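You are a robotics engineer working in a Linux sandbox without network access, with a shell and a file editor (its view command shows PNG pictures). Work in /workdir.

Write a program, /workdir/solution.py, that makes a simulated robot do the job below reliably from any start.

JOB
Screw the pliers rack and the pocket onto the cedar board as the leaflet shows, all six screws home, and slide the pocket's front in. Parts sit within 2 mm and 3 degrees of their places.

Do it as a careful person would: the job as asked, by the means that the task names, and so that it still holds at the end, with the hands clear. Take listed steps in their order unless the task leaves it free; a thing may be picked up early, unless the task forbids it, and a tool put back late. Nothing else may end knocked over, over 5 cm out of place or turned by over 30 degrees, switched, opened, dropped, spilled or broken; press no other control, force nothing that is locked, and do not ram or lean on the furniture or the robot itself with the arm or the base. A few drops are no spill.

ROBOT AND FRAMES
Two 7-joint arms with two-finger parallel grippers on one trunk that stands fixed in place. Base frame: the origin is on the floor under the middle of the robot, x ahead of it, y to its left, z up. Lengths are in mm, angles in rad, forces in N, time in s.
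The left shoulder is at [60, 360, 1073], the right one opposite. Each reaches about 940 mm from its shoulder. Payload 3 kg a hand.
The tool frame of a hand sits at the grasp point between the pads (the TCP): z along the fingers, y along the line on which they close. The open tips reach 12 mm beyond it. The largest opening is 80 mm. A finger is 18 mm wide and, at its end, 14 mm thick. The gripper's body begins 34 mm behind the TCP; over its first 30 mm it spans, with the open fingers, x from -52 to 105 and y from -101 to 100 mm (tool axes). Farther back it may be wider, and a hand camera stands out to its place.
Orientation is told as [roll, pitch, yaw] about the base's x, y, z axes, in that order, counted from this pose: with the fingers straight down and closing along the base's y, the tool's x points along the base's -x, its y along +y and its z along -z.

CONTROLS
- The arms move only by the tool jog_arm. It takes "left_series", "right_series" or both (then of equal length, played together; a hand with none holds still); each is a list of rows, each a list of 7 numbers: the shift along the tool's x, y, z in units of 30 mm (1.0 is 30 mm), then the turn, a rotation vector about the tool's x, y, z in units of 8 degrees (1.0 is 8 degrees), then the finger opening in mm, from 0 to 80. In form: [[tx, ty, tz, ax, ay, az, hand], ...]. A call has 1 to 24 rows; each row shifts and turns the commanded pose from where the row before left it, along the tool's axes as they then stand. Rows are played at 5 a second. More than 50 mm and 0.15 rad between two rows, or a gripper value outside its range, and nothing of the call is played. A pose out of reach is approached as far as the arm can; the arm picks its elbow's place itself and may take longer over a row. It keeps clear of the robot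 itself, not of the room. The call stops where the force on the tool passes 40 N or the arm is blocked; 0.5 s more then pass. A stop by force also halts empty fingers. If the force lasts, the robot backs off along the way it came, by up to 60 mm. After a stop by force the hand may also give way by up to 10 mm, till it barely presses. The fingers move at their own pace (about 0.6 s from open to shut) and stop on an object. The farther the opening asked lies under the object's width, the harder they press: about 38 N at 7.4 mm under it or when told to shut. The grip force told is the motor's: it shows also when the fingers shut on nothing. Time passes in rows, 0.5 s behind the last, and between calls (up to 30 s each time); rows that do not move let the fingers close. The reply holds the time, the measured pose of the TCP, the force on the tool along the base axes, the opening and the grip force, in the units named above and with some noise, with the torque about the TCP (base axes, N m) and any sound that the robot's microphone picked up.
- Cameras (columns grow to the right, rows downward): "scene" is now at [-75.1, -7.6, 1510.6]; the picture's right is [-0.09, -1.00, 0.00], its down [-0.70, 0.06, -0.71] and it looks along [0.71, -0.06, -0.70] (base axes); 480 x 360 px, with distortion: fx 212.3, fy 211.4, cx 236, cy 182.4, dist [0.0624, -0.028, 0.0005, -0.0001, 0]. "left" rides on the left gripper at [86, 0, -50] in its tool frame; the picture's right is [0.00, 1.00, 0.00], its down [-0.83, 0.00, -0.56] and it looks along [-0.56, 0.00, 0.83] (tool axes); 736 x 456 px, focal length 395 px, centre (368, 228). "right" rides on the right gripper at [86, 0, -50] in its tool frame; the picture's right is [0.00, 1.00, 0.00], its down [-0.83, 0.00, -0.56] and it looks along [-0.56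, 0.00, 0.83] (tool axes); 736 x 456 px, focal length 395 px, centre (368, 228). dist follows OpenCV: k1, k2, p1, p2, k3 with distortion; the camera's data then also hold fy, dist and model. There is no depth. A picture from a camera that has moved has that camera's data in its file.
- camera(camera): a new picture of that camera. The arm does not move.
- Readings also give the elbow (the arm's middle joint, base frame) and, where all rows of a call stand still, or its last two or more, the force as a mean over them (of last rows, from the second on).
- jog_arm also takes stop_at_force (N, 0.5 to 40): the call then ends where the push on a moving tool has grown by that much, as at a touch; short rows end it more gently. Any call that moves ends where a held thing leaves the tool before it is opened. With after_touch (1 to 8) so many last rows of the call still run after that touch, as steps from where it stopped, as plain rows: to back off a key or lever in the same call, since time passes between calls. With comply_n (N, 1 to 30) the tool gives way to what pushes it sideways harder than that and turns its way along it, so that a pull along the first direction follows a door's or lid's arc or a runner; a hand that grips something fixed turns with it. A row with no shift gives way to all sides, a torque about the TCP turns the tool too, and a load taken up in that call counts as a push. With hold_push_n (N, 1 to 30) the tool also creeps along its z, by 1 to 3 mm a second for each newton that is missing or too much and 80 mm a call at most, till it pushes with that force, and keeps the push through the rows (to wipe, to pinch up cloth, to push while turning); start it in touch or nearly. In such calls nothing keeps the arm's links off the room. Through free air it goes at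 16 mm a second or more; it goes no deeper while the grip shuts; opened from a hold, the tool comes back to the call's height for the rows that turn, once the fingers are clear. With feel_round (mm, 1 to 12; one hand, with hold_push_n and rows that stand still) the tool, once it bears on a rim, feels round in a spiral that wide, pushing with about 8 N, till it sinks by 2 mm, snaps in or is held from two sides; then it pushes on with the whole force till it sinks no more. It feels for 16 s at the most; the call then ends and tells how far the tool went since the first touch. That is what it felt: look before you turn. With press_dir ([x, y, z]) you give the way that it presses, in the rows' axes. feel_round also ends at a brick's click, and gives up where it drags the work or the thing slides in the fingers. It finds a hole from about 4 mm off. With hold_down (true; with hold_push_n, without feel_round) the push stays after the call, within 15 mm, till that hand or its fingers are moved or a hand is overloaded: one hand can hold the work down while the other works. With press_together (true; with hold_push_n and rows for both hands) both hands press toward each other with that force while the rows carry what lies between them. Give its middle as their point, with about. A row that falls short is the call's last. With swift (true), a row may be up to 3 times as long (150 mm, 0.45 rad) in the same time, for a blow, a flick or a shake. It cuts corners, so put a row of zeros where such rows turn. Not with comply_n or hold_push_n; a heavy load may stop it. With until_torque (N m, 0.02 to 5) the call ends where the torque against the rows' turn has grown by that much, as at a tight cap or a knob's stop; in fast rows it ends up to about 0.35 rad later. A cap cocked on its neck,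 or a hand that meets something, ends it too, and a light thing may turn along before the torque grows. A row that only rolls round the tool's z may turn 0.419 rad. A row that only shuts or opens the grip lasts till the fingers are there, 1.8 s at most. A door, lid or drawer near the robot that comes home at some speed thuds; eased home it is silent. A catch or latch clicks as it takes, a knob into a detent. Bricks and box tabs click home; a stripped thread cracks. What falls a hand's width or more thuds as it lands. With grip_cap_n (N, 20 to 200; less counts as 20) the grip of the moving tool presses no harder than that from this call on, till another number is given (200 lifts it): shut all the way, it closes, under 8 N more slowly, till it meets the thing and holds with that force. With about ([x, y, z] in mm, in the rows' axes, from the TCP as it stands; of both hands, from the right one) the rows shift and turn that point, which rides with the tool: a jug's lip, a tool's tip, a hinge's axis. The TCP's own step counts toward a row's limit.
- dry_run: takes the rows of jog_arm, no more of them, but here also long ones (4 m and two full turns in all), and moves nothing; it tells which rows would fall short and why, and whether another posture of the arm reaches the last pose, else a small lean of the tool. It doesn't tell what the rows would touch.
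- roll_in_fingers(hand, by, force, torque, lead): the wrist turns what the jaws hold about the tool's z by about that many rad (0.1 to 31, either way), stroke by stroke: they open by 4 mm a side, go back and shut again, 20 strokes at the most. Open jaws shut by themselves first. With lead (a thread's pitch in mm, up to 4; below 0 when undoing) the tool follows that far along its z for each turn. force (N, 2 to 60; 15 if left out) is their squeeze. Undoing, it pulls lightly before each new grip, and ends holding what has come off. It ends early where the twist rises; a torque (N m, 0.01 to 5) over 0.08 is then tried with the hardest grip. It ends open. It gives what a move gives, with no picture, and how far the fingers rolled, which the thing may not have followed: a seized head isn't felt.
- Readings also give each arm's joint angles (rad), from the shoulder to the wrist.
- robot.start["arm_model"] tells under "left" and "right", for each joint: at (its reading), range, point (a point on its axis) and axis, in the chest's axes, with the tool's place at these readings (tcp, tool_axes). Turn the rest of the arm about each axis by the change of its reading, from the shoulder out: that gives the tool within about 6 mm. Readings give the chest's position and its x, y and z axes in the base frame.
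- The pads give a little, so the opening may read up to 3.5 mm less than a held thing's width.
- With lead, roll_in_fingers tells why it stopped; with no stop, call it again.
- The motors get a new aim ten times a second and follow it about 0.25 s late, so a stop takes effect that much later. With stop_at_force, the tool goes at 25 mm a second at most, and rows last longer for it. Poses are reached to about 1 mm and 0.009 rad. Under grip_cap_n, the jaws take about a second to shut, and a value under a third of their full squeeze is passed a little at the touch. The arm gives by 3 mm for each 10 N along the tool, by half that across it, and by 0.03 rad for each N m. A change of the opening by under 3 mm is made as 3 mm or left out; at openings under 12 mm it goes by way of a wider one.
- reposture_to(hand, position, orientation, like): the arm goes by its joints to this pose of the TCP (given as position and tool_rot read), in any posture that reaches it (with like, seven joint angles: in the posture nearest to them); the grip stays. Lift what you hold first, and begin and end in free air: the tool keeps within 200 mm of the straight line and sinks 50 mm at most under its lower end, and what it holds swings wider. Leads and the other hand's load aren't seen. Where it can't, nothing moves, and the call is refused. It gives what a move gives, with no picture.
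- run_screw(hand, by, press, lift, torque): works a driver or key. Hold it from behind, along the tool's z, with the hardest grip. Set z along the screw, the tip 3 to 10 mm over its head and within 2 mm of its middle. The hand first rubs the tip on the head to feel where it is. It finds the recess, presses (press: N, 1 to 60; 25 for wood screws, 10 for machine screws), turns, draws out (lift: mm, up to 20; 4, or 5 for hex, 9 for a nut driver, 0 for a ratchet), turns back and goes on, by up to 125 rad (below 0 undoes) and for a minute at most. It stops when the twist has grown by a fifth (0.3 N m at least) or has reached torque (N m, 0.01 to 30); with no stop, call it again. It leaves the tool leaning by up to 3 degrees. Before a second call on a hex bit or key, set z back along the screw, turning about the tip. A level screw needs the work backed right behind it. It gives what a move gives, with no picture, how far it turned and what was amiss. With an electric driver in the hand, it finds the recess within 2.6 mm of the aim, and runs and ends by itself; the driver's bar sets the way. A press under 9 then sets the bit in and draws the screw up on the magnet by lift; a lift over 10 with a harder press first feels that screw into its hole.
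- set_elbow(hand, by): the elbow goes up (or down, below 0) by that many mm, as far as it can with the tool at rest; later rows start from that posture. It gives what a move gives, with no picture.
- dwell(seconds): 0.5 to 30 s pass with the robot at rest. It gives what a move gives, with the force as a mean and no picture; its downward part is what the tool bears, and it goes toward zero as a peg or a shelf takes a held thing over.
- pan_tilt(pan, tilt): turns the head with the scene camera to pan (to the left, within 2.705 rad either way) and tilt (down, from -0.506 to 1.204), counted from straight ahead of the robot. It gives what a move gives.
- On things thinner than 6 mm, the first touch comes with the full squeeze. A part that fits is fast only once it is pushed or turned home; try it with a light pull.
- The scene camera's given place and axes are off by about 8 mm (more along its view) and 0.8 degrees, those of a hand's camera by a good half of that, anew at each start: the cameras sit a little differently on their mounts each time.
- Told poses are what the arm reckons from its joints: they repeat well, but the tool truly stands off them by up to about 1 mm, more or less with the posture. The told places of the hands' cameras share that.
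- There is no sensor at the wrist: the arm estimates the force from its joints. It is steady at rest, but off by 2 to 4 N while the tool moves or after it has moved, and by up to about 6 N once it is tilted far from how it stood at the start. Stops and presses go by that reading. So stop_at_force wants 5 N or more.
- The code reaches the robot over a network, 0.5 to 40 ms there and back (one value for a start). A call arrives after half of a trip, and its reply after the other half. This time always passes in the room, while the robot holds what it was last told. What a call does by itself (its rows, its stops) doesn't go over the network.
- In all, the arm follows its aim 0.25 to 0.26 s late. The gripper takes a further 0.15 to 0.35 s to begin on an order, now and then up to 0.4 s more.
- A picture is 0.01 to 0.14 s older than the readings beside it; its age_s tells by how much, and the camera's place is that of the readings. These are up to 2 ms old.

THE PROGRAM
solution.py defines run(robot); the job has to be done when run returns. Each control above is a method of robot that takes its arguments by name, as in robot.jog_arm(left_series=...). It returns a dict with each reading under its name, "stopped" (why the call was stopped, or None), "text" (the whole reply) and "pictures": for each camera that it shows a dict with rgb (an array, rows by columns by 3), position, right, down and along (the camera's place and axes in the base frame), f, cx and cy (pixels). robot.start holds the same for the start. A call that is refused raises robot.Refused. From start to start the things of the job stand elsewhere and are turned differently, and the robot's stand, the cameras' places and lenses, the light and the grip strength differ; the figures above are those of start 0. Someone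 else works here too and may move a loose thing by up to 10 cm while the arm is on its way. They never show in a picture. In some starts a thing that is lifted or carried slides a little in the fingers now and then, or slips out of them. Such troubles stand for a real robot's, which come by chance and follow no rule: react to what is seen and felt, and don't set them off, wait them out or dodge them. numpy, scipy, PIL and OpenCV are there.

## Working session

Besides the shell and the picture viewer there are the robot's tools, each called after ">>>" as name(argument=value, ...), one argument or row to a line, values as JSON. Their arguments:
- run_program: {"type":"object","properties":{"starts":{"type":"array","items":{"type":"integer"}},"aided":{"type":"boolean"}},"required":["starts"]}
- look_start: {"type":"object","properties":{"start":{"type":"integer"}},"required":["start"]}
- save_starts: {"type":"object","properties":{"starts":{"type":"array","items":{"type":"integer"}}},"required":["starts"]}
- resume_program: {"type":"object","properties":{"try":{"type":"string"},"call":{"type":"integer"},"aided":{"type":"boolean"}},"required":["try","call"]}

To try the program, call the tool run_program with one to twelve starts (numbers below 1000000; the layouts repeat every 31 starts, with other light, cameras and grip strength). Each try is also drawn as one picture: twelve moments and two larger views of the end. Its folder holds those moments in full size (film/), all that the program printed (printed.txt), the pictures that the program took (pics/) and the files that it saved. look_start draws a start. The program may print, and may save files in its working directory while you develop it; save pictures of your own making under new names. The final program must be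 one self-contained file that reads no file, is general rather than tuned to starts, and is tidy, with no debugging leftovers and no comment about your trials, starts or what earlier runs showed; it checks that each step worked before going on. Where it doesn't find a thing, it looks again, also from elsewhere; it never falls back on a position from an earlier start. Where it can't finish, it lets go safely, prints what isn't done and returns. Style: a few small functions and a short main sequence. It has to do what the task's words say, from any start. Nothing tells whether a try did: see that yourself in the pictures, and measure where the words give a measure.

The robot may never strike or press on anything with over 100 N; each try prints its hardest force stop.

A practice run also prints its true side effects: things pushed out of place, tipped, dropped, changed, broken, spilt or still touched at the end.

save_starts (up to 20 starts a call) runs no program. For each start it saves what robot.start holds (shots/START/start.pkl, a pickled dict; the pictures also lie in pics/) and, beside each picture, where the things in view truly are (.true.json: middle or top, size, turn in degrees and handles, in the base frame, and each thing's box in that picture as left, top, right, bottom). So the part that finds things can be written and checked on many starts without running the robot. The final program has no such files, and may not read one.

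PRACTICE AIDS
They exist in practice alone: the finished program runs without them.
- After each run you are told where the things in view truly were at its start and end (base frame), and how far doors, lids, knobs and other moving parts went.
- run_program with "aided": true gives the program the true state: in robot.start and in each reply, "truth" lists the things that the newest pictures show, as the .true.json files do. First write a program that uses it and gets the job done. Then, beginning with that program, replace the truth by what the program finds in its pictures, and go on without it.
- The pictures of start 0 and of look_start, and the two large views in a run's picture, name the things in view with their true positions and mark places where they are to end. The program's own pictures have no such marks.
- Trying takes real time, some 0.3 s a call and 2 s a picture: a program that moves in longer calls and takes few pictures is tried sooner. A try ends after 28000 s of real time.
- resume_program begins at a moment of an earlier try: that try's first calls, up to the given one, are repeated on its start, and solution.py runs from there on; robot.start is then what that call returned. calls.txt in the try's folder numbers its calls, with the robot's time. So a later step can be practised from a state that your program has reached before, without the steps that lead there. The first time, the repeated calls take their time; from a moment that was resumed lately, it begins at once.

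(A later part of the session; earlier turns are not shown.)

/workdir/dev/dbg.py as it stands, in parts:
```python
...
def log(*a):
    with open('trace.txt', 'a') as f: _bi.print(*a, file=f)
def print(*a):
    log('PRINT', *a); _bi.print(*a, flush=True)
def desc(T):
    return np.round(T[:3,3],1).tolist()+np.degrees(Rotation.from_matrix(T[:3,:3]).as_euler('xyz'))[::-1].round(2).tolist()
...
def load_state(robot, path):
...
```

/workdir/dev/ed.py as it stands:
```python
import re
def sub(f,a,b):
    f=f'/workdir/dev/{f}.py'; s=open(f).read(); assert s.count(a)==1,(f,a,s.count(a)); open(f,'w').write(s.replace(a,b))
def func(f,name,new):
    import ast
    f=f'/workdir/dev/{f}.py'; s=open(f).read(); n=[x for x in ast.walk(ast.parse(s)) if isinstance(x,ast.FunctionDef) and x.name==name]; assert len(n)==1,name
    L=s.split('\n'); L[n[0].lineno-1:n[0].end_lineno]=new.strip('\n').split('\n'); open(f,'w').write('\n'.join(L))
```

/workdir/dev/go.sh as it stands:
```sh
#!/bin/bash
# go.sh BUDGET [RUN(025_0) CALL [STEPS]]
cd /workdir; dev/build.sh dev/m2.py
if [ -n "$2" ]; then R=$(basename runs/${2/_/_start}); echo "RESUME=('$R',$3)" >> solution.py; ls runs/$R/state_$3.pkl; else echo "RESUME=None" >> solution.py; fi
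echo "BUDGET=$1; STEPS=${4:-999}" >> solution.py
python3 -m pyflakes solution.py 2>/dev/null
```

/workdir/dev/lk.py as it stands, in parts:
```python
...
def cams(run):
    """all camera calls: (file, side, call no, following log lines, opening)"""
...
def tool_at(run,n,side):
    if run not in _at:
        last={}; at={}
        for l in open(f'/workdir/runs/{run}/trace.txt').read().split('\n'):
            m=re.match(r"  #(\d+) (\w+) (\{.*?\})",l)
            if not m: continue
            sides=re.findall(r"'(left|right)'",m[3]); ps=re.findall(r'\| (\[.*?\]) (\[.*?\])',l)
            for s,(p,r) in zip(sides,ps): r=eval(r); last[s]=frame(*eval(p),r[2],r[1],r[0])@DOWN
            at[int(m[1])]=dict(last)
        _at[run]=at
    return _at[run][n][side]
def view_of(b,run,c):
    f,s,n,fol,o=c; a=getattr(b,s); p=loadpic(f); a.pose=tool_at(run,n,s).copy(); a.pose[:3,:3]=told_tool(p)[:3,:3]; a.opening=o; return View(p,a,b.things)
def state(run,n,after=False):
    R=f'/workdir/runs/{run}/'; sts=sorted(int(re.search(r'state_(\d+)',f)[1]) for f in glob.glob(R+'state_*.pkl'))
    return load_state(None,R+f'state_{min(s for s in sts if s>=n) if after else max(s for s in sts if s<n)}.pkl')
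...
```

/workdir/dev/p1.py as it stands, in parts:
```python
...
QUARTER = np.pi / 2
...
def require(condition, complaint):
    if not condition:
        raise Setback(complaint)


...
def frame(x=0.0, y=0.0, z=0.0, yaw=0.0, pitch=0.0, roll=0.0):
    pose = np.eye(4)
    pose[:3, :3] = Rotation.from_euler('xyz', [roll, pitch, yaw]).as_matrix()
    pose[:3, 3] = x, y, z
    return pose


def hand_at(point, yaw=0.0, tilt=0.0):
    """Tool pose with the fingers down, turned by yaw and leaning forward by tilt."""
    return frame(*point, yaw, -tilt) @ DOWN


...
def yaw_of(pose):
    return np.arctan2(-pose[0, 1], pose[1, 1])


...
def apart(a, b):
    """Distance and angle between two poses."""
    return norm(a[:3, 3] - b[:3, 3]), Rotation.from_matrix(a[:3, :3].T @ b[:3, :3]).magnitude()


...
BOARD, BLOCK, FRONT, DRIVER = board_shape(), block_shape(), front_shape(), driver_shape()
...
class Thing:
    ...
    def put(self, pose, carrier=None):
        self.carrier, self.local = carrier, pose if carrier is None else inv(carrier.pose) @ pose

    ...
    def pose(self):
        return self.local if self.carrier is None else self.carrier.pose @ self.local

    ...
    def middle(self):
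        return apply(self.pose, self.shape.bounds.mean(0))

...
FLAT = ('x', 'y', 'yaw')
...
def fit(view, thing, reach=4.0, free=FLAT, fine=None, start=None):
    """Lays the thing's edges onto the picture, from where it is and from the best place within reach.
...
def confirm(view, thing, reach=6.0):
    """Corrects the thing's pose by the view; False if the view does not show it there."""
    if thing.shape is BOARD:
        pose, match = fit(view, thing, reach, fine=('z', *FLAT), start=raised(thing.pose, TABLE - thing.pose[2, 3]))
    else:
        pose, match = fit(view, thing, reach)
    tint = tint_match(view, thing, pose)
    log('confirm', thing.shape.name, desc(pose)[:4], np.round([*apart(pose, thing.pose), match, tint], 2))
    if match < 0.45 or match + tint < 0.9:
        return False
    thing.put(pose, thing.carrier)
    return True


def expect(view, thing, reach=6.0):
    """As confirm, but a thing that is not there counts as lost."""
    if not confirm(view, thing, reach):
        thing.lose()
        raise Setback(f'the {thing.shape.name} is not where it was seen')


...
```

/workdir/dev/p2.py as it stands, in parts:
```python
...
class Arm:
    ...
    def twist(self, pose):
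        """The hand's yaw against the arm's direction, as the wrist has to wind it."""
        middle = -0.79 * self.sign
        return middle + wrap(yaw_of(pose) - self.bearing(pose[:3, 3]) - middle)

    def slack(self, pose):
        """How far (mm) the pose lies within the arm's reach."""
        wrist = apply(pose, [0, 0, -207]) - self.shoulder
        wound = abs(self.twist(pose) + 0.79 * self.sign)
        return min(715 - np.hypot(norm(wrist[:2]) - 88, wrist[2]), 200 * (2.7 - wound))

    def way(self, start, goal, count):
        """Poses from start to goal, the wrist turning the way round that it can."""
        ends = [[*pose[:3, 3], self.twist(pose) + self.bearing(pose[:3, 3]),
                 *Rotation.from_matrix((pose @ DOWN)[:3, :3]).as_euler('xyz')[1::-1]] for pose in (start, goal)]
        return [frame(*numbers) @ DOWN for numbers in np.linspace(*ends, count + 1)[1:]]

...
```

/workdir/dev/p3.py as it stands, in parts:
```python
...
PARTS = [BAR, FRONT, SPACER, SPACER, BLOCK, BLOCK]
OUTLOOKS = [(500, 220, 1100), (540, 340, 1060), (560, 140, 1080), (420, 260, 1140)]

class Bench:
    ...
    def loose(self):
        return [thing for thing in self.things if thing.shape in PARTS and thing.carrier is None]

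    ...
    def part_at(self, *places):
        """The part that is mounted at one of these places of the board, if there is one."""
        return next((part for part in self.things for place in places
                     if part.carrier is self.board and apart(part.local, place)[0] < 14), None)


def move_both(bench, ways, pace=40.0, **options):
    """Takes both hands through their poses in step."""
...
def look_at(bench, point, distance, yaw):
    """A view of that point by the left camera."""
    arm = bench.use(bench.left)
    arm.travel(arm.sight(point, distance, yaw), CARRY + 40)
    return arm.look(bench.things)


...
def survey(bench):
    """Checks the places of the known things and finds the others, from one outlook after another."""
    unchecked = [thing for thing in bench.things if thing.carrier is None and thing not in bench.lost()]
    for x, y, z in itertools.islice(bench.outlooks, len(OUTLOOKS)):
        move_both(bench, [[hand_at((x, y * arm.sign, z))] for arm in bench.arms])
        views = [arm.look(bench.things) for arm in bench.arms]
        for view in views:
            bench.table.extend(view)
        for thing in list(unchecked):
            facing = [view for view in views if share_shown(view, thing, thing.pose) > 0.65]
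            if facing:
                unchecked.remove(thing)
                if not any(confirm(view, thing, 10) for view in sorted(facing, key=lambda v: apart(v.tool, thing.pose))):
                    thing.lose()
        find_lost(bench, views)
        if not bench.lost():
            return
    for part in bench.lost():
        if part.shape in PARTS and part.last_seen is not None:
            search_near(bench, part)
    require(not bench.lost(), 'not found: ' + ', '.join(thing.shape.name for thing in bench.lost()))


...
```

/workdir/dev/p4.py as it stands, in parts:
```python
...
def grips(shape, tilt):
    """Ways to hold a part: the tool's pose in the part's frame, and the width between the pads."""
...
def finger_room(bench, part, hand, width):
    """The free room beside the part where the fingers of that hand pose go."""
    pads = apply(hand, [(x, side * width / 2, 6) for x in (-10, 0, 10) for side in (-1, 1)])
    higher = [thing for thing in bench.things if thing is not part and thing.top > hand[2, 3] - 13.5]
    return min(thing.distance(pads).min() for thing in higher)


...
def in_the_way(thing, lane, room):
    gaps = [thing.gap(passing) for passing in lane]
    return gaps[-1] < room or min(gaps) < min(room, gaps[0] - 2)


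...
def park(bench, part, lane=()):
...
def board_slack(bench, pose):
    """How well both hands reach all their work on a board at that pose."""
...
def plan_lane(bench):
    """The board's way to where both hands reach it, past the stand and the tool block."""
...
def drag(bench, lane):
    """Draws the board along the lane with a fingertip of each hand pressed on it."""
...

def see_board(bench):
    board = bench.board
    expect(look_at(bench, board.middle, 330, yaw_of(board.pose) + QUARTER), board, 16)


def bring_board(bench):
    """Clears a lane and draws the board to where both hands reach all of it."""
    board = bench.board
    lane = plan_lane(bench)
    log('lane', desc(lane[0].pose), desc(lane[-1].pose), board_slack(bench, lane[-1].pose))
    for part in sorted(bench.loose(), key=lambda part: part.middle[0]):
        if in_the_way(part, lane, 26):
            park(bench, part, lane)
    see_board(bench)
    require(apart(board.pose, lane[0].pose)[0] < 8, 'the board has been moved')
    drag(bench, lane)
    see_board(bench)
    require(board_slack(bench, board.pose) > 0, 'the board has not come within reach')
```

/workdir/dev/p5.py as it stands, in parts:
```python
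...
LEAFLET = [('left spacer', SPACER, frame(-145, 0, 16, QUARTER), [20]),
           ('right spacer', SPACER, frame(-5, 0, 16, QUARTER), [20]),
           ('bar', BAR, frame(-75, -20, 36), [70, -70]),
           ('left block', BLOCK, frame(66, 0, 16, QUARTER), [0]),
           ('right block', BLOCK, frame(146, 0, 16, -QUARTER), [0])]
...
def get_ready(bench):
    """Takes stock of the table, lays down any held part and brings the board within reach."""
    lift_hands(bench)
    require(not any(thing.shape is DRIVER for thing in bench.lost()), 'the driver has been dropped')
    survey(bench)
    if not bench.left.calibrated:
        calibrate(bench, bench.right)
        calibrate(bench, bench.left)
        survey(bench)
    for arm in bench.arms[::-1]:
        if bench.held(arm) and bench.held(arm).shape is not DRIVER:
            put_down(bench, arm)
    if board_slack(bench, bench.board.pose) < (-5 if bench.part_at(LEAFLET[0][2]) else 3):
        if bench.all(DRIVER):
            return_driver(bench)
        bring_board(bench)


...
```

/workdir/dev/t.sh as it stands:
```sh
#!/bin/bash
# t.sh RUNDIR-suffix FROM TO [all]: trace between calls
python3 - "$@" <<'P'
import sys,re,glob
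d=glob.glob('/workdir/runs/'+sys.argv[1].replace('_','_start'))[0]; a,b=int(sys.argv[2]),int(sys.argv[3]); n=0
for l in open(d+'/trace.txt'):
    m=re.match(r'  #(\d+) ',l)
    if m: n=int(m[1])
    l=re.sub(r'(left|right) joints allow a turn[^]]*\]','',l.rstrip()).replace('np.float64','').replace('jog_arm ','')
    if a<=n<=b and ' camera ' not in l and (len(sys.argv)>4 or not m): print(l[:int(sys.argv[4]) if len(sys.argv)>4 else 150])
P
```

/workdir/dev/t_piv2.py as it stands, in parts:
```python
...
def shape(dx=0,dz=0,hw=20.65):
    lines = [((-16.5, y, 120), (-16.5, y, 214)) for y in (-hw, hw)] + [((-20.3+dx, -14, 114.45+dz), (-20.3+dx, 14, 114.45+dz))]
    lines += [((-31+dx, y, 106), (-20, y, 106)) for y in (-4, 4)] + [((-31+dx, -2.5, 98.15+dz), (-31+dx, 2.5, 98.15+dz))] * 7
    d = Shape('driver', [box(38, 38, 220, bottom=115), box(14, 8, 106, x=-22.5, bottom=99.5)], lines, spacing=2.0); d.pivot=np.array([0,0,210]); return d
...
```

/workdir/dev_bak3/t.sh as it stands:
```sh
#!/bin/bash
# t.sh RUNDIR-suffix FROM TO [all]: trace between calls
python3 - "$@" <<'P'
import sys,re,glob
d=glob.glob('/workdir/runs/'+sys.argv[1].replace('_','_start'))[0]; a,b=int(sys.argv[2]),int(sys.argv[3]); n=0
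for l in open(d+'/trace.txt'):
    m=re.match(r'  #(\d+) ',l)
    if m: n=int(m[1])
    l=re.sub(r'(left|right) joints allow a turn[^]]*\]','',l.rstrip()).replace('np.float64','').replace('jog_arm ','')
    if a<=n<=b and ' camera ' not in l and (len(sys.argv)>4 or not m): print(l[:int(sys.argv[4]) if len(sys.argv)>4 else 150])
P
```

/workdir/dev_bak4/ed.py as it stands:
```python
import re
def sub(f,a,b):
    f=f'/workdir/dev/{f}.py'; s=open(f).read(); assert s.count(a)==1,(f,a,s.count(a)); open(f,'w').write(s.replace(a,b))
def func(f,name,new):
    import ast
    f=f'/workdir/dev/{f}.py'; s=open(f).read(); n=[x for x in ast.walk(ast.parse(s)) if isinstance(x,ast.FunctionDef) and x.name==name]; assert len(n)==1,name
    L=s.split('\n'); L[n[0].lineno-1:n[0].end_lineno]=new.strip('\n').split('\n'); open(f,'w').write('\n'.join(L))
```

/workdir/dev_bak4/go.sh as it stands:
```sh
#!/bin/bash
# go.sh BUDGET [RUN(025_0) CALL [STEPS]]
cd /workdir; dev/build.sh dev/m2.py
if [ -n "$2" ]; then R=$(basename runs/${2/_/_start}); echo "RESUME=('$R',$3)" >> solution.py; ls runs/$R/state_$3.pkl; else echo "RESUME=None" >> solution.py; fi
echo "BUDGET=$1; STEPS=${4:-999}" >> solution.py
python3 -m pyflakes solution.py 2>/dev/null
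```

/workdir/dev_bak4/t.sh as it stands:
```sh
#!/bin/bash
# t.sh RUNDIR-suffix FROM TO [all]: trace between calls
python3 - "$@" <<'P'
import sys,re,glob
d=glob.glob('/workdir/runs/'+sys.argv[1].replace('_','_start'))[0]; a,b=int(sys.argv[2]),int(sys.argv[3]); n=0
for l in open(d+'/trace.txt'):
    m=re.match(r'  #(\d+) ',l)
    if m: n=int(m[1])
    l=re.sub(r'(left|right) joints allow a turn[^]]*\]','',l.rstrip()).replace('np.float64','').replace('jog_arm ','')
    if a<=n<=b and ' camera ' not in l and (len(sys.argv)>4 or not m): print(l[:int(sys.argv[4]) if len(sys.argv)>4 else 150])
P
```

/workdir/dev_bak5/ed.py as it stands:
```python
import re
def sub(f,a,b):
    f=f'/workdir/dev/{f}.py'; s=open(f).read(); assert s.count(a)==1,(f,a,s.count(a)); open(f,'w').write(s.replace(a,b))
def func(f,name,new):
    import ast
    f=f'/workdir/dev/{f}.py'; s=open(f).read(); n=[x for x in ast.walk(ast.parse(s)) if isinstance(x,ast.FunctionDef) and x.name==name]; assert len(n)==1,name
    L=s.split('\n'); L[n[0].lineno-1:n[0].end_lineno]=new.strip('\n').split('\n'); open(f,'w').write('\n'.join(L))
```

```bash
cd /workdir/dev; ./go.sh 8; cat t_drv.py | head -20; cat > /tmp/d130.py <<'E'
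import sys; sys.path.insert(0,'/workdir/dev')
from lk import *
b=load_state(None,'/workdir/runs/037_start130/state_376.pkl')
print(desc(b.board.pose), board_slack(b,b.board.pose))
for t in b.loose(): print(t.shape.name, desc(t.pose), t.known)
part=[t for t in b.loose() if t.shape is BLOCK][0]
goal=b.board.pose@LEAFLET[4][2]
for g,w in grips(BLOCK,0):
    hs=[part.pose@g, goal@g]
    print([(round(b.left.slack(h),1), round(b.left.twist(h),2)) for h in hs], finger_room(b,part,hs[0],w))
E
python3 /tmp/d130.py; grep -n "put down\|^lane\|confirm board" /workdir/runs/037_start130/trace.txt | cut -c1-150 | head -60
```

```text
from tv import *
def log(*a): pass
def rv(b,side,f,opening=80):
    a=getattr(b,side); p=loadpic(f); a.pose=a.camera_shift@told_tool(p); a.opening=opening; return View(p,a,b.things)
if __name__=='__main__':
  b=load_state(None,'/workdir/runs/017_start26/state_3.pkl')
  V=[rv(b,'right',f'/workdir/runs/017_start26/pics/{n}_right.png',o) for n,o in [('098',80),('100',80),('107',42),('110',42)]]
  H=b.one(HOLDER); confirm(V[0],H,10); print(desc(H.pose)); D=H.pose@IN_HOLDER
  grasp=frame(*eval(sys.argv[1]))@DOWN
  Ds=[D,D,V[2].tool@inv(grasp)@D,V[3].tool@inv(grasp)@D]
  print('tip in tool',(inv(grasp)@D)[:3,3])
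  ims=[]
  for v,d in zip(V,Ds):
    eye=apply(inv(d),v.camera[:3,3]); print('eye',eye.round(1))
    # profile along the plane x=-21 and y=0
    for y in (0,10):
        z=np.arange(-150,260,.1); P=apply(d,np.c_[-21+0*z,y+0*z,z]); c=v.sample(v.project(P)[None])[0]; g=norm(np.gradient(c,axis=0),axis=1)/norm(np.gradient(v.project(P),axis=0),axis=1)
        g=cv2.GaussianBlur(g[None],(0,0),4)[0]
        pk=[i for i in range(1,len(z)-1) if g[i]>g[i-1] and g[i]>=g[i+1] and g[i]>12 and 0<v.project(P[i])[1]<455]
        print('  y',y,[(round(z[i],1),int(g[i])) for i in pk])
[680.1, 26.6, 740.6, -81.67, 0.0, 0.0] -2.6276919493782316
pocket front [749.6, 372.4, 740.0, -159.99, 0.0, 0.0] True
grooved block [799.9, 279.0, 740.0, -179.93, 0.0, 0.0] True
[(np.float64(49.9), np.float64(-3.03)), (np.float64(-2.6), np.float64(-2.36))] 56.86642323838218
[(np.float64(49.9), np.float64(0.11)), (np.float64(-2.6), np.float64(0.79))] 56.86642323838218
47:confirm board [806.5, -28.9, 740.8, -79.81] [2.67 0.01 0.97 0.84]
56:lane [806.5, -28.9, 740.8, -79.81, 0.0, 0.0] [660.0, 40.0, 740.8, -82.0, 0.0, 0.0] 20.58134873652409
69:put down spacer [600.0, 280.0, 740.0, -0.0, 0.0, 0.0]
89:put down pliers bar [640.0, 440.0, 740.0, -90.33, 0.0, 0.0]
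109:put down spacer [740.0, 480.0, 740.0, -0.19, 0.0, 0.0]
129:put down grooved block [760.0, 280.0, 740.0, -179.69, 0.0, 0.0]
140:confirm board [806.2, -26.4, 739.7, -79.49] [2.8  0.01 0.96 0.82]
150:confirm board [677.6, 28.9, 740.0, -81.79] [20.81  0.    0.63  0.85]
175:confirm board [687.1, 30.4, 740.2, -81.88] [9.69 0.   0.87 0.74]
194:confirm board [687.2, 30.3, 740.0, -81.92] [0.33 0.   0.97 0.7 ]
239:confirm board [687.5, 28.0, 740.4, -82.14] [2.31 0.   0.93 0.84]
264:confirm board [686.9, 27.8, 740.4, -81.99] [0.65 0.   0.95 0.78]
284:confirm board [686.4, 30.1, 740.1, -81.78] [2.36 0.   0.93 0.66]
293:confirm board [686.4, 30.0, 740.1, -81.77] [0.15 0.   0.98 0.73]
322:confirm board [687.2, 27.9, 740.4, -81.97] [2.21 0.   0.93 0.83]
351:confirm board [685.0, 27.0, 740.3, -82.08] [2.35 0.   0.93 0.85]
372:confirm board [684.6, 29.0, 739.9, -81.85] [2.11 0.   0.79 0.78]
395:confirm board [684.7, 29.3, 740.1, -81.86] [0.34 0.   0.89 0.72]
413:confirm board [684.6, 29.5, 740.1, -81.87] [0.22 0.   0.89 0.73]
440:confirm board [685.1, 27.5, 740.3, -82.02] [2.08 0.   0.97 0.84]
473:confirm board [683.8, 27.0, 740.1, -81.57] [1.47 0.01 0.83 0.85]
502:confirm board [683.6, 26.7, 740.4, -81.54] [0.4  0.   0.92 0.83]
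533:confirm board [681.7, 26.4, 740.0, -81.61] [2.02 0.   0.83 0.83]
567:confirm board [681.3, 28.8, 740.1, -81.38] [2.53 0.   0.91 0.58]
578:confirm board [681.7, 28.5, 740.2, -81.31] [0.47 0.   0.93 0.6 ]
605:confirm board [681.8, 26.1, 740.5, -81.51] [2.48 0.   0.95 0.88]
632:confirm board [680.4, 24.5, 740.6, -81.95] [2.08 0.01 0.93 0.87]
649:put down grooved block [800.0, 280.0, 740.0, -179.87, 0.0, 0.0]
667:confirm board [680.1, 26.6, 740.6, -81.67] [2.04 0.   0.95 0.83]
685:put down grooved block [800.0, 280.0, 740.0, 179.81, 0.0, 0.0]
703:confirm board [680.1, 26.9, 740.6, -81.67] [0.36 0.   0.93 0.85]
721:put down grooved block [800.0, 280.0, 740.0, -179.64, 0.0, 0.0]
755:put down grooved block [800.0, 280.0, 740.0, -179.99, 0.0, 0.0]
773:confirm board [680.1, 26.9, 740.3, -81.71] [0.31 0.   0.97 0.85]
794:put down grooved block [800.0, 280.0, 740.0, -179.94, 0.0, 0.0]
812:confirm board [679.9, 26.5, 740.1, -81.67] [0.55 0.   0.96 0.8 ]
830:put down grooved block [800.0, 280.0, 740.0, -179.86, 0.0, 0.0]
848:confirm board [680.2, 26.9, 740.5, -81.69] [0.65 0.   0.94 0.82]
866:put down grooved block [800.0, 280.0, 740.0, 179.44, 0.0, 0.0]
900:put down grooved block [800.0, 280.0, 740.0, -179.94, 0.0, 0.0]
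```

```bash
cd /workdir; dev/t.sh 037_133 297 313 200 | head -50; python3 dev/lk.py 037_133 301 303
```

```text
driver [-1.1, -0.6, 1.1, -0.0, 0.28, -0.21] tip in tool [86.18, -0.32, 175.7]
confirm board [669.0, 27.5, 741.1, -91.18] [0.44 0.   0.69 0.67]
confirm pliers bar [651.7, 98.5, 777.1, -89.44] [4.37 0.03 0.3  0.21]
local [-74.8, -19.9, 36.0, 0.13, 0.0, 0.0]
STATE 297
=== STEP place the left block
  #298 {'right': 11} t=510.5 | [561.1, -450.2, 1079.6] [-0.004, 0.0, 0.004] F[-2.0, 0.1, -2.1] T[0.02, -0.19, -0.2] o41.9 g30.1 J[-0.1, -0.1, -0.0, 2.2, -0.0, 1.1, -0.2] 
  #299 {'left': 13} t=513.6 | [815.5, 281.7, 862.4] [0.0, -0.152, -0.667] F[1.7, -1.2, 0.9] T[-0.04, 0.22, 0.06] o33.3 g0.0 J[0.1, 0.8, 0.0, 1.4, 0.1, 0.8, -0.6] 
confirm grooved block [846.2, 259.2, 740.0, -177.6] [0.48 0.01 0.92 0.86]
  #301 {'left': 14} t=517.0 | [817.9, 233.9, 862.2] [-0.004, -0.152, 0.725] F[0.2, -0.2, 1.8] T[-0.02, 0.0, -0.07] o33.3 g0.2 J[0.4, 0.9, -0.3, 1.3, 0.2, 0.9, 0.8] 
confirm grooved block [846.1, 258.0, 740.0, -177.56] [1.27 0.   0.94 0.9 ]
marks grooved block [0.122 0.022]
  #303 {'left': 15} t=520.6 | [711.1, 283.9, 863.6] [0.002, -0.145, -0.712] F[1.7, 1.0, -0.2] T[-0.02, 0.04, -0.09] o33.3 g0.0 J[0.1, 0.5, 0.0, 1.9, 0.1, 0.6, -0.7] 
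confirm grooved block [741.3, 261.2, 740.0, -0.03] [1.77 0.02 0.37 0.12]
PRINT Trying to place the left block: the grooved block is not where it was seen.
STATE 304
=== STEP get ready
  #305 {'left': 3} t=522.3 | [711.1, 283.8, 863.5] [0.002, -0.145, -0.71] F[1.8, 1.0, -0.1] T[-0.02, 0.05, -0.08] o43.2 g0.0 J[0.1, 0.5, 0.0, 1.9, 0.1, 0.6, -0.7] 
  #306 {'left': 5} t=523.8 | [710.8, 284.2, 913.6] [0.002, -0.145, -0.71] F[0.9, 2.5, -0.2] T[-0.39, 0.17, -0.08] o43.2 g0.2 J[0.1, 0.5, 0.0, 1.9, 0.1, 0.7, -0.7] 
  #307 {'right': 2} t=524.7 | [561.2, -450.0, 1079.7] [-0.002, -0.002, 0.004] F[-1.7, -0.3, -0.7] T[0.16, -0.22, -0.06] o41.9 g29.5 J[-0.1, -0.1, -0.0, 2.2, -0.0, 1.1, -0.2] 
  #308 {'left': 9, 'right': 9} t=527.0 | [559.6, 141.4, 1081.2] [-0.007, 0.003, -0.003] F[2.0, 1.9, 0.8] T[-0.22, 0.25, 0.0] o43.2 g0.1 J[0.3, -0.0, 0.1, 2.1, 0.0, 1.1, 0.4] | [560.6, -139.7, 1081.0] 
confirm board [668.5, 27.0, 739.5, -90.89] [1.76 0.01 0.73 0.89]
confirm screw stand [660.8, -247.8, 740.0, -120.14] [0.45 0.   0.9  0.82]
confirm pocket front [820.5, 359.2, 740.0, 158.0] [1.26 0.   0.93 0.95]
confirm grooved block [845.4, 258.9, 740.0, -177.07] [1.15 0.01 0.87 0.96]
found grooved block [742.3, 261.8, 740.0, -0.46] 1.35
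STATE 310
=== STEP place the left block
  #311 {'right': 11} t=531.1 | [558.3, -450.7, 1078.9] [0.004, 0.005, -0.01] F[-1.3, -0.2, -1.8] T[0.22, -0.16, 0.11] o41.9 g29.6 J[-0.1, -0.1, -0.0, 2.2, -0.0, 1.1, -0.2] 
  #312 {'left': 11} t=533.9 | [714.2, 286.4, 862.0] [0.005, -0.147, -0.707] F[0.4, -0.2, 0.7] T[0.03, 0.1, -0.1] o43.2 g0.0 J[0.0, 0.6, 0.1, 1.9, 0.1, 0.6, -0.7] 
confirm grooved block [741.3, 261.3, 740.0, 0.02] [1.18 0.01 0.33 0.12]
PRINT Trying to place the left block: the grooved block is not where it was seen.
STATE 313
=== STEP get readyTraceback (most recent call last):
  File "/workdir/dev/lk.py", line 38, in <module>
    mont(ims,'/workdir/pics/m.png',cols=2)
    ~~~~^^^^^^^^^^^^^^^^^^^^^^^^^^^^^^^^^^
  File "/workdir/dev/mont.py", line 3, in mont
    h=max(i.shape[0] for i in ims); w=max(i.shape[1] for i in ims)
ValueError: max() iterable argument is empty
```

```bash
cd /workdir; python3 dev/lk.py 037_133 300 304 309 310; grep -n "camera" runs/037_start133/trace.txt | sed -n 1,3p | cut -c1-150; grep -c . runs/037_start133/trace.txt
```

```text
300 s/343_left.png ['confirm grooved block [846.2, 259.2, 740.0, -177.6] [0.48 0.01 0.92 0.86]']
304 s/347_left.png ['confirm grooved block [741.3, 261.2, 740.0, -0.03] [1.77 0.02 0.37 0.12]', 'PRINT Trying to place the left block: the grooved block is not where it was seen.']
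309 s/352_left.png []
310 /353_right.png ['confirm board [668.5, 27.0, 739.5, -90.89] [1.76 0.01 0.73 0.89]', 'confirm screw stand [660.8, -247.8, 740.0, -120.14] [0.45 0.   0.9  0.82]']
6:  #4 camera {'camera': 'left'} t=None
7:  #5 camera {'camera': 'right'} t=None
19:  #8 camera {'camera': 'right'} t=None
773
```

View /workdir/pics/m.png

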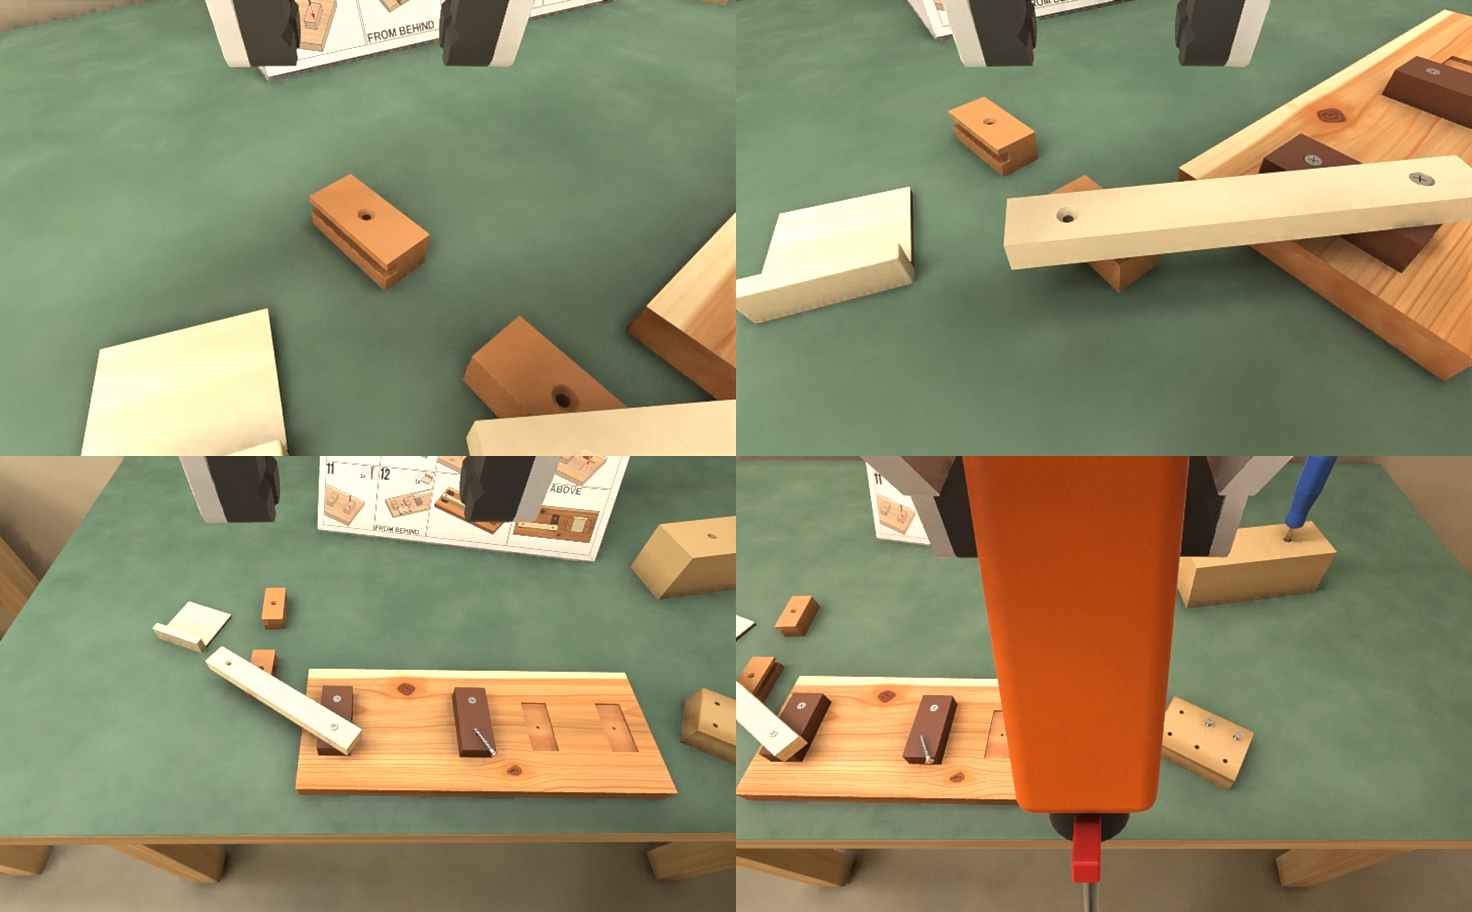

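```bash
cd /workdir; sed -n 138,151p runs/037_start130/trace.txt | cut -c1-400; for r in runs/037_start*; do echo $r; grep -A400 "^lane" $r/trace.txt | grep -m4 "^lane\|confirm board" | cut -c1-140; done
```

```text
  #95 jog_arm {'left': 13} t=143.9 | [713.7, -51.1, 964.4] [-0.002, 0.002, 0.18] F[-0.3, 1.0, -0.1] T[-0.07, -0.17, -0.19] o35.4 g0.1 J[0.5, 0.9, 0.0, 1.0, -0.0, 1.2, 0.7] left joints allow a turn about the tool's z of: [4.538, -1.396]
  #96 camera {'camera': 'left'} t=None
confirm board [806.2, -26.4, 739.7, -79.49] [2.8  0.01 0.96 0.82]
  #97 jog_arm {'left': 12, 'right': 12} t=147.1 | [728.2, 108.6, 921.1] [-0.002, 0.002, 0.18] F[-1.2, 2.8, 0.1] T[-0.26, -0.23, 0.03] o0.0 g28.1 J[0.4, 0.7, -0.0, 1.5, 0.0, 1.0, 0.5] | [774.4, -148.8, 919.9] [-0.002, 0.002, 0.175] F[0.4, 0.7, 1.0] T[-0.08, -0.08, 0.07] o0.0 g32.4 J[0.2, 0.8, 0.1, 1.3, -0.1, 1.1, 0.2] left joints allow a turn about the tool's z of: [4.538, -1.745] right joints allo
  #98 jog_arm {'left': 7, 'right': 7} t=149.0 | [725.8, 109.9, 791.8] [-0.002, 0.002, 0.18] F[0.0, 1.3, 0.4] T[-0.08, -0.07, -0.3] o0.0 g28.0 J[0.4, 0.9, -0.0, 1.5, 0.0, 0.8, 0.5] | [772.7, -148.9, 792.3] [-0.002, 0.002, 0.175] F[-0.5, 0.1, 0.3] T[-0.16, -0.02, 0.18] o0.0 g32.2 J[0.2, 1.0, 0.1, 1.3, -0.1, 0.9, 0.2] left joints allow a turn about the tool's z of: [4.538, -1.92] right joints allow a
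  #99 jog_arm {'left': 5, 'right': 5} t=150.5 | [727.3, 109.8, 773.9] [0.007, 0.0, 0.179] F[1.0, 0.7, 0.5] T[-0.05, -0.12, -0.11] o0.0 g28.1 J[0.4, 0.9, -0.0, 1.5, 0.0, 0.8, 0.5] | [772.2, -149.0, 774.2] [-0.002, 0.002, 0.183] F[0.6, 1.3, 0.5] T[-0.23, 0.07, 0.12] o0.0 g31.7 J[0.2, 1.0, 0.1, 1.3, -0.1, 0.9, 0.2] left joints allow a turn about the tool's z of: [4.538, -1.92] right joints allow a tu
  #100 jog_arm {'left': 4, 'right': 4, 'hold_push_n': 10} t=151.8 | [728.0, 109.4, 770.7] [0.003, -0.004, 0.178] F[-1.8, 3.6, 9.9] T[-0.23, -0.19, -0.07] o0.0 g28.3 J[0.4, 0.9, -0.0, 1.5, 0.0, 0.8, 0.5] | [773.5, -148.5, 771.4] [-0.001, -0.002, 0.183] F[-3.3, 0.4, 11.0] T[-0.17, 0.12, 0.14] o0.0 g31.4 J[0.2, 1.0, 0.1, 1.3, -0.1, 0.9, 0.2] left joints allow a turn about the tool's z of: [4.538, -1.
  #101 jog_arm {'left': 21, 'right': 21, 'hold_push_n': 10} t=156.5 | [589.1, 180.2, 770.7] [-0.002, -0.016, 0.134] F[4.2, 0.1, 10.5] T[0.02, -0.49, -0.13] o0.0 g28.5 J[0.3, 0.6, -0.0, 2.2, -0.0, 0.4, 0.5] | [624.1, -78.9, 771.4] [0.005, -0.01, 0.143] F[2.4, -1.3, 9.4] T[-0.06, -0.03, -0.02] o0.0 g32.2 J[0.4, 0.7, 0.1, 1.9, -0.1, 0.5, 0.4] left joints allow a turn about the tool's z of: [4.887, -2
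  #102 jog_arm {'left': 5, 'right': 5} t=158.0 | [587.7, 181.2, 885.0] [0.002, -0.005, 0.134] F[-0.9, 0.7, -1.2] T[-0.15, -0.23, -0.02] o0.0 g28.8 J[0.3, 0.3, -0.0, 2.2, -0.0, 0.6, 0.5] | [622.4, -78.7, 885.4] [0.005, -0.002, 0.145] F[-0.6, 0.7, 0.2] T[-0.19, -0.16, 0.24] o0.0 g31.3 J[0.4, 0.5, 0.1, 1.9, -0.1, 0.8, 0.4] left joints allow a turn about the tool's z of: [4.712, -1.745] right joints a
  #103 jog_arm {'right': 14} t=161.3 | [559.9, -449.2, 1081.9] [0.0, 0.004, 0.0] F[0.5, 1.8, 0.6] T[-0.22, -0.02, -0.01] o0.0 g31.5 J[-0.0, -0.1, -0.2, 2.2, -0.0, 1.1, -0.2] right joints allow a turn about the tool's z of: [2.269, -3.491]
  #104 jog_arm {'left': 8} t=163.4 | [566.3, 21.1, 963.2] [0.003, 0.003, 0.136] F[-0.2, 2.2, -1.1] T[-0.27, -0.17, -0.05] o0.0 g28.3 J[0.5, 0.3, 0.1, 2.0, -0.0, 0.9, 0.7] left joints allow a turn about the tool's z of: [4.887, -1.396]
  #105 camera {'camera': 'left'} t=None
confirm board [677.6, 28.9, 740.0, -81.79] [20.81  0.    0.63  0.85]
STATE 105
runs/037_start125
lane [805.0, -62.2, 740.7, -74.24, 0.0, 0.0] [640.0, 20.0, 740.7, -78.0, 0.0, 0.0] 18.762001618215777
confirm board [806.6, -63.1, 739.4, -74.47] [2.31 0.   0.97 0.85]
confirm board [659.3, 10.2, 739.6, -77.99] [21.7   0.    0.93  0.84]
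confirm board [659.8, 11.0, 739.2, -78.05] [1.01 0.   0.92 0.86]
runs/037_start126
lane [775.9, 50.2, 740.9, -84.66, 0.0, 0.0] [670.0, 40.0, 740.9, -86.0, 0.0, 0.0] 18.384239035219707
confirm board [775.9, 49.9, 741.4, -84.66] [0.62 0.   0.92 0.84]
confirm board [680.9, 41.6, 741.4, -84.79] [10.98  0.02  0.96  0.83]
confirm board [680.9, 42.0, 741.4, -84.72] [0.43 0.   0.94 0.53]
runs/037_start127
lane [784.7, -79.3, 741.5, -95.1, 0.0, 0.0] [670.0, 0.0, 741.5, -98.0, 0.0, 0.0] 20.980615876888464
confirm board [784.5, -79.5, 739.5, -95.07] [2.02 0.   0.96 0.83]
confirm board [672.9, -1.3, 739.4, -97.66] [3.75 0.01 0.95 0.81]
confirm board [672.8, -0.5, 741.0, -97.68] [1.76 0.   0.93 0.6 ]
runs/037_start128
lane [783.4, -185.5, 742.0, -91.27, 0.0, 0.0] [650.0, -10.0, 742.0, -94.0, 0.0, 0.0] 21.20757307775102
confirm board [783.0, -186.4, 740.5, -91.34] [1.85 0.   0.97 0.79]
confirm board [671.3, -10.1, 740.5, -93.27] [2.135e+01 1.000e-02 5.400e-01 8.100e-01]
confirm board [671.3, -10.9, 740.5, -93.1] [0.76 0.   0.49 0.51]
runs/037_start130
lane [806.5, -28.9, 740.8, -79.81, 0.0, 0.0] [660.0, 40.0, 740.8, -82.0, 0.0, 0.0] 20.58134873652409
confirm board [806.2, -26.4, 739.7, -79.49] [2.8  0.01 0.96 0.82]
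confirm board [677.6, 28.9, 740.0, -81.79] [20.81  0.    0.63  0.85]
confirm board [687.1, 30.4, 740.2, -81.88] [9.69 0.   0.87 0.74]
runs/037_start131
lane [800.5, -36.0, 740.3, -107.58, 0.0, 0.0] [670.0, -10.0, 740.3, -102.0, 0.0, 0.0] 22.9653042699847
confirm board [799.6, -36.0, 739.5, -107.14] [1.19 0.01 0.97 0.83]
confirm board [687.9, -12.3, 739.6, -101.37] [1.805e+01 1.000e-02 9.700e-01 8.500e-01]
confirm board [689.2, -12.9, 739.7, -101.36] [1.46 0.   0.94 0.71]
runs/037_start133
lane [839.7, -44.9, 740.0, -90.29, 0.0, 0.0] [670.0, 30.0, 740.0, -90.0, 0.0, 0.0] 18.137571002999948
confirm board [838.3, -45.9, 738.9, -90.12] [2.08 0.   0.96 0.87]
confirm board [672.0, 29.1, 739.2, -89.98] [2.3  0.   0.95 0.86]
confirm board [672.6, 28.7, 738.9, -89.98] [0.87 0.   0.95 0.59]
runs/037_start137
lane [822.1, -124.4, 741.6, -88.61, 0.0, 0.0] [660.0, 10.0, 741.6, -90.0, 0.0, 0.0] 18.63602982984878
confirm board [822.1, -126.0, 739.4, -88.67] [2.69 0.   0.97 0.84]
confirm board [662.4, 6.9, 739.6, -89.72] [4.42 0.   0.97 0.84]
confirm board [662.6, 7.3, 738.9, -89.68] [0.74 0.   0.89 0.84]
```

```bash
cd /workdir; python3 - <<'E'
import glob,re,numpy as np
for r in sorted(glob.glob('runs/03[0-9]_start*')+glob.glob('runs/04*')):
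    try: L=open(r+'/trace.txt').read().split('\n')
    except: continue
    m=[float(l[l.rindex('[')+1:-1].split()[2]) for l in L if l.startswith('confirm board')]
    if len(m)>5: print(r[5:],len(m),np.sort(m)[:8].round(2))
E
```

```text
033_start5 10 [0.82 0.93 0.94 0.94 0.94 0.96 0.96 0.97]
036_start125 37 [0.71 0.84 0.86 0.86 0.86 0.86 0.86 0.88]
036_start126 30 [0.72 0.73 0.74 0.76 0.76 0.76 0.77 0.77]
036_start133 20 [0.73 0.75 0.86 0.87 0.92 0.92 0.93 0.94]
036_start137 6 [0.91 0.92 0.93 0.94 0.95 0.97]
036_start146 27 [0.79 0.82 0.84 0.85 0.89 0.89 0.89 0.91]
037_start125 34 [0.66 0.71 0.76 0.76 0.77 0.78 0.79 0.82]
037_start126 58 [0.55 0.56 0.6  0.6  0.61 0.61 0.61 0.61]
037_start127 29 [0.75 0.79 0.84 0.86 0.88 0.88 0.89 0.89]
037_start128 23 [0.46 0.48 0.48 0.48 0.49 0.5  0.51 0.51]
037_start130 27 [0.63 0.79 0.83 0.83 0.87 0.89 0.89 0.91]
037_start131 31 [0.49 0.64 0.64 0.65 0.66 0.68 0.69 0.7 ]
037_start133 24 [0.56 0.68 0.69 0.69 0.7  0.71 0.71 0.71]
037_start137 30 [0.74 0.76 0.77 0.77 0.88 0.88 0.89 0.91]
042_start131 6 [0.83 0.84 0.86 0.93 0.99 0.99]
```

```bash
cd /workdir/dev; cat > /tmp/e1.py <<'E'
import sys; sys.path.insert(0,'/workdir/dev')
from ed import *
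sub('p1',"""    if match < 0.45 or match + tint < 0.9:""","""    if match < (0.55 if thing.shape is BOARD else 0.45) or match + tint < 0.9:""")
sub('p3',"OUTLOOKS = [(500, 220, 1100), (540, 340, 1060), (560, 140, 1080), (420, 260, 1140)]",
 "OUTLOOKS = [(500, 220, 1100, 0), (540, 340, 1060, 0.25), (560, 140, 1080, 0), (560, 380, 1060, 0), (420, 260, 1140, 0.15)]")
sub('p3',"""    for x, y, z in itertools.islice(bench.outlooks, len(OUTLOOKS)):
        move_both(bench, [[hand_at((x, y * arm.sign, z))] for arm in bench.arms])""",
"""    for x, y, z, tilt in itertools.islice(bench.outlooks, len(OUTLOOKS)):
        move_both(bench, [[hand_at((x, y * arm.sign, z), 0, tilt)] for arm in bench.arms])""")
func('p4','see_board','''
def see_board(bench):
    board = bench.board
    expect(look_at(bench, board.middle, 330, yaw_of(board.pose) + QUARTER), board, 40)
''')
func('p4','bring_board','''
def bring_board(bench):
    """Clears a lane and draws the board to where both hands reach all of it; the fingertips may slip on the way."""
    board = bench.board
    for _ in range(3):
        lane = plan_lane(bench)
        log('lane', desc(lane[0].pose), desc(lane[-1].pose), board_slack(bench, lane[-1].pose))
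        for part in sorted(bench.loose(), key=lambda part: part.middle[0]):
            if in_the_way(part, lane, 26):
                park(bench, part, lane)
        see_board(bench)
        require(apart(board.pose, lane[0].pose)[0] < 8, 'the board has been moved')
        drag(bench, lane)
        see_board(bench)
        if board_slack(bench, board.pose) > 0.6 * board_slack(bench, lane[-1].pose):
            return
    require(board_slack(bench, board.pose) > 0, 'the board has not come within reach')
''')
sub('p5',"(-5 if bench.part_at(LEAFLET[0][2]) else 3)","(0 if bench.part_at(LEAFLET[0][2]) else 10)")
E
python3 /tmp/e1.py; ./go.sh 8; cat > /tmp/d128.py <<'E'
import sys,time; sys.path.insert(0,'/workdir/dev')
from lk import *
for run in ['037_start128','037_start130','037_start125','037_start131']:
    C=cams(run); k=[i for i,c in enumerate(C) if any(l.startswith('confirm board') for l in c[3])]
    L=open(f'/workdir/runs/{run}/trace.txt').read().split('\n'); lane=[l for l in L if l.startswith('lane')][0]
    goal=eval(re.findall(r'\[.*?\]',lane)[1])
    sts=sorted(int(re.search(r'state_(\d+)',f)[1]) for f in glob.glob(f'/workdir/runs/{run}/state_*.pkl')); n=sts[1]
    c=[c for c in C if c[2]<=n][-1]
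    b=load_state(None,f'/workdir/runs/{run}/state_{n}.pkl'); v=view_of(b,run,c)
    for d in [(0,0),(15,-10),(-10,10)]:
        b.board.put(frame(goal[0]+d[0],goal[1]+d[1],740,np.radians(goal[3]))); t=time.time()
        p,m=fit(v,b.board,40,fine=('z',*FLAT)); print(run,c[2],goal[:2],desc(p)[:4],round(m,2),round(time.time()-t,2))
E
python3 /tmp/d128.py
```

```text
037_start128 14 [650.0, -10.0] [680.5, -23.6, 739.1, -108.02] 0.16 0.12
037_start128 14 [650.0, -10.0] [663.1, -20.7, 742.3, -94.07] 0.15 0.1
037_start128 14 [650.0, -10.0] [646.9, -14.1, 740.5, -91.75] 0.19 0.1
037_start130 105 [660.0, 40.0] [686.7, 30.2, 740.0, -81.88] 0.94 0.13
037_start130 105 [660.0, 40.0] [686.7, 30.2, 740.0, -81.88] 0.94 0.12
037_start130 105 [660.0, 40.0] [686.7, 30.2, 740.0, -81.88] 0.94 0.11
037_start125 77 [640.0, 20.0] [659.3, 10.2, 739.6, -77.99] 0.94 0.12
037_start125 77 [640.0, 20.0] [659.3, 10.2, 739.6, -77.99] 0.93 0.11
037_start125 77 [640.0, 20.0] [659.3, 10.2, 739.6, -77.99] 0.94 0.12
037_start131 108 [670.0, -10.0] [687.9, -12.3, 739.6, -101.37] 0.96 0.13
037_start131 108 [670.0, -10.0] [687.9, -12.3, 739.6, -101.37] 0.97 0.12
037_start131 108 [670.0, -10.0] [687.9, -12.3, 739.6, -101.37] 0.97 0.11
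```

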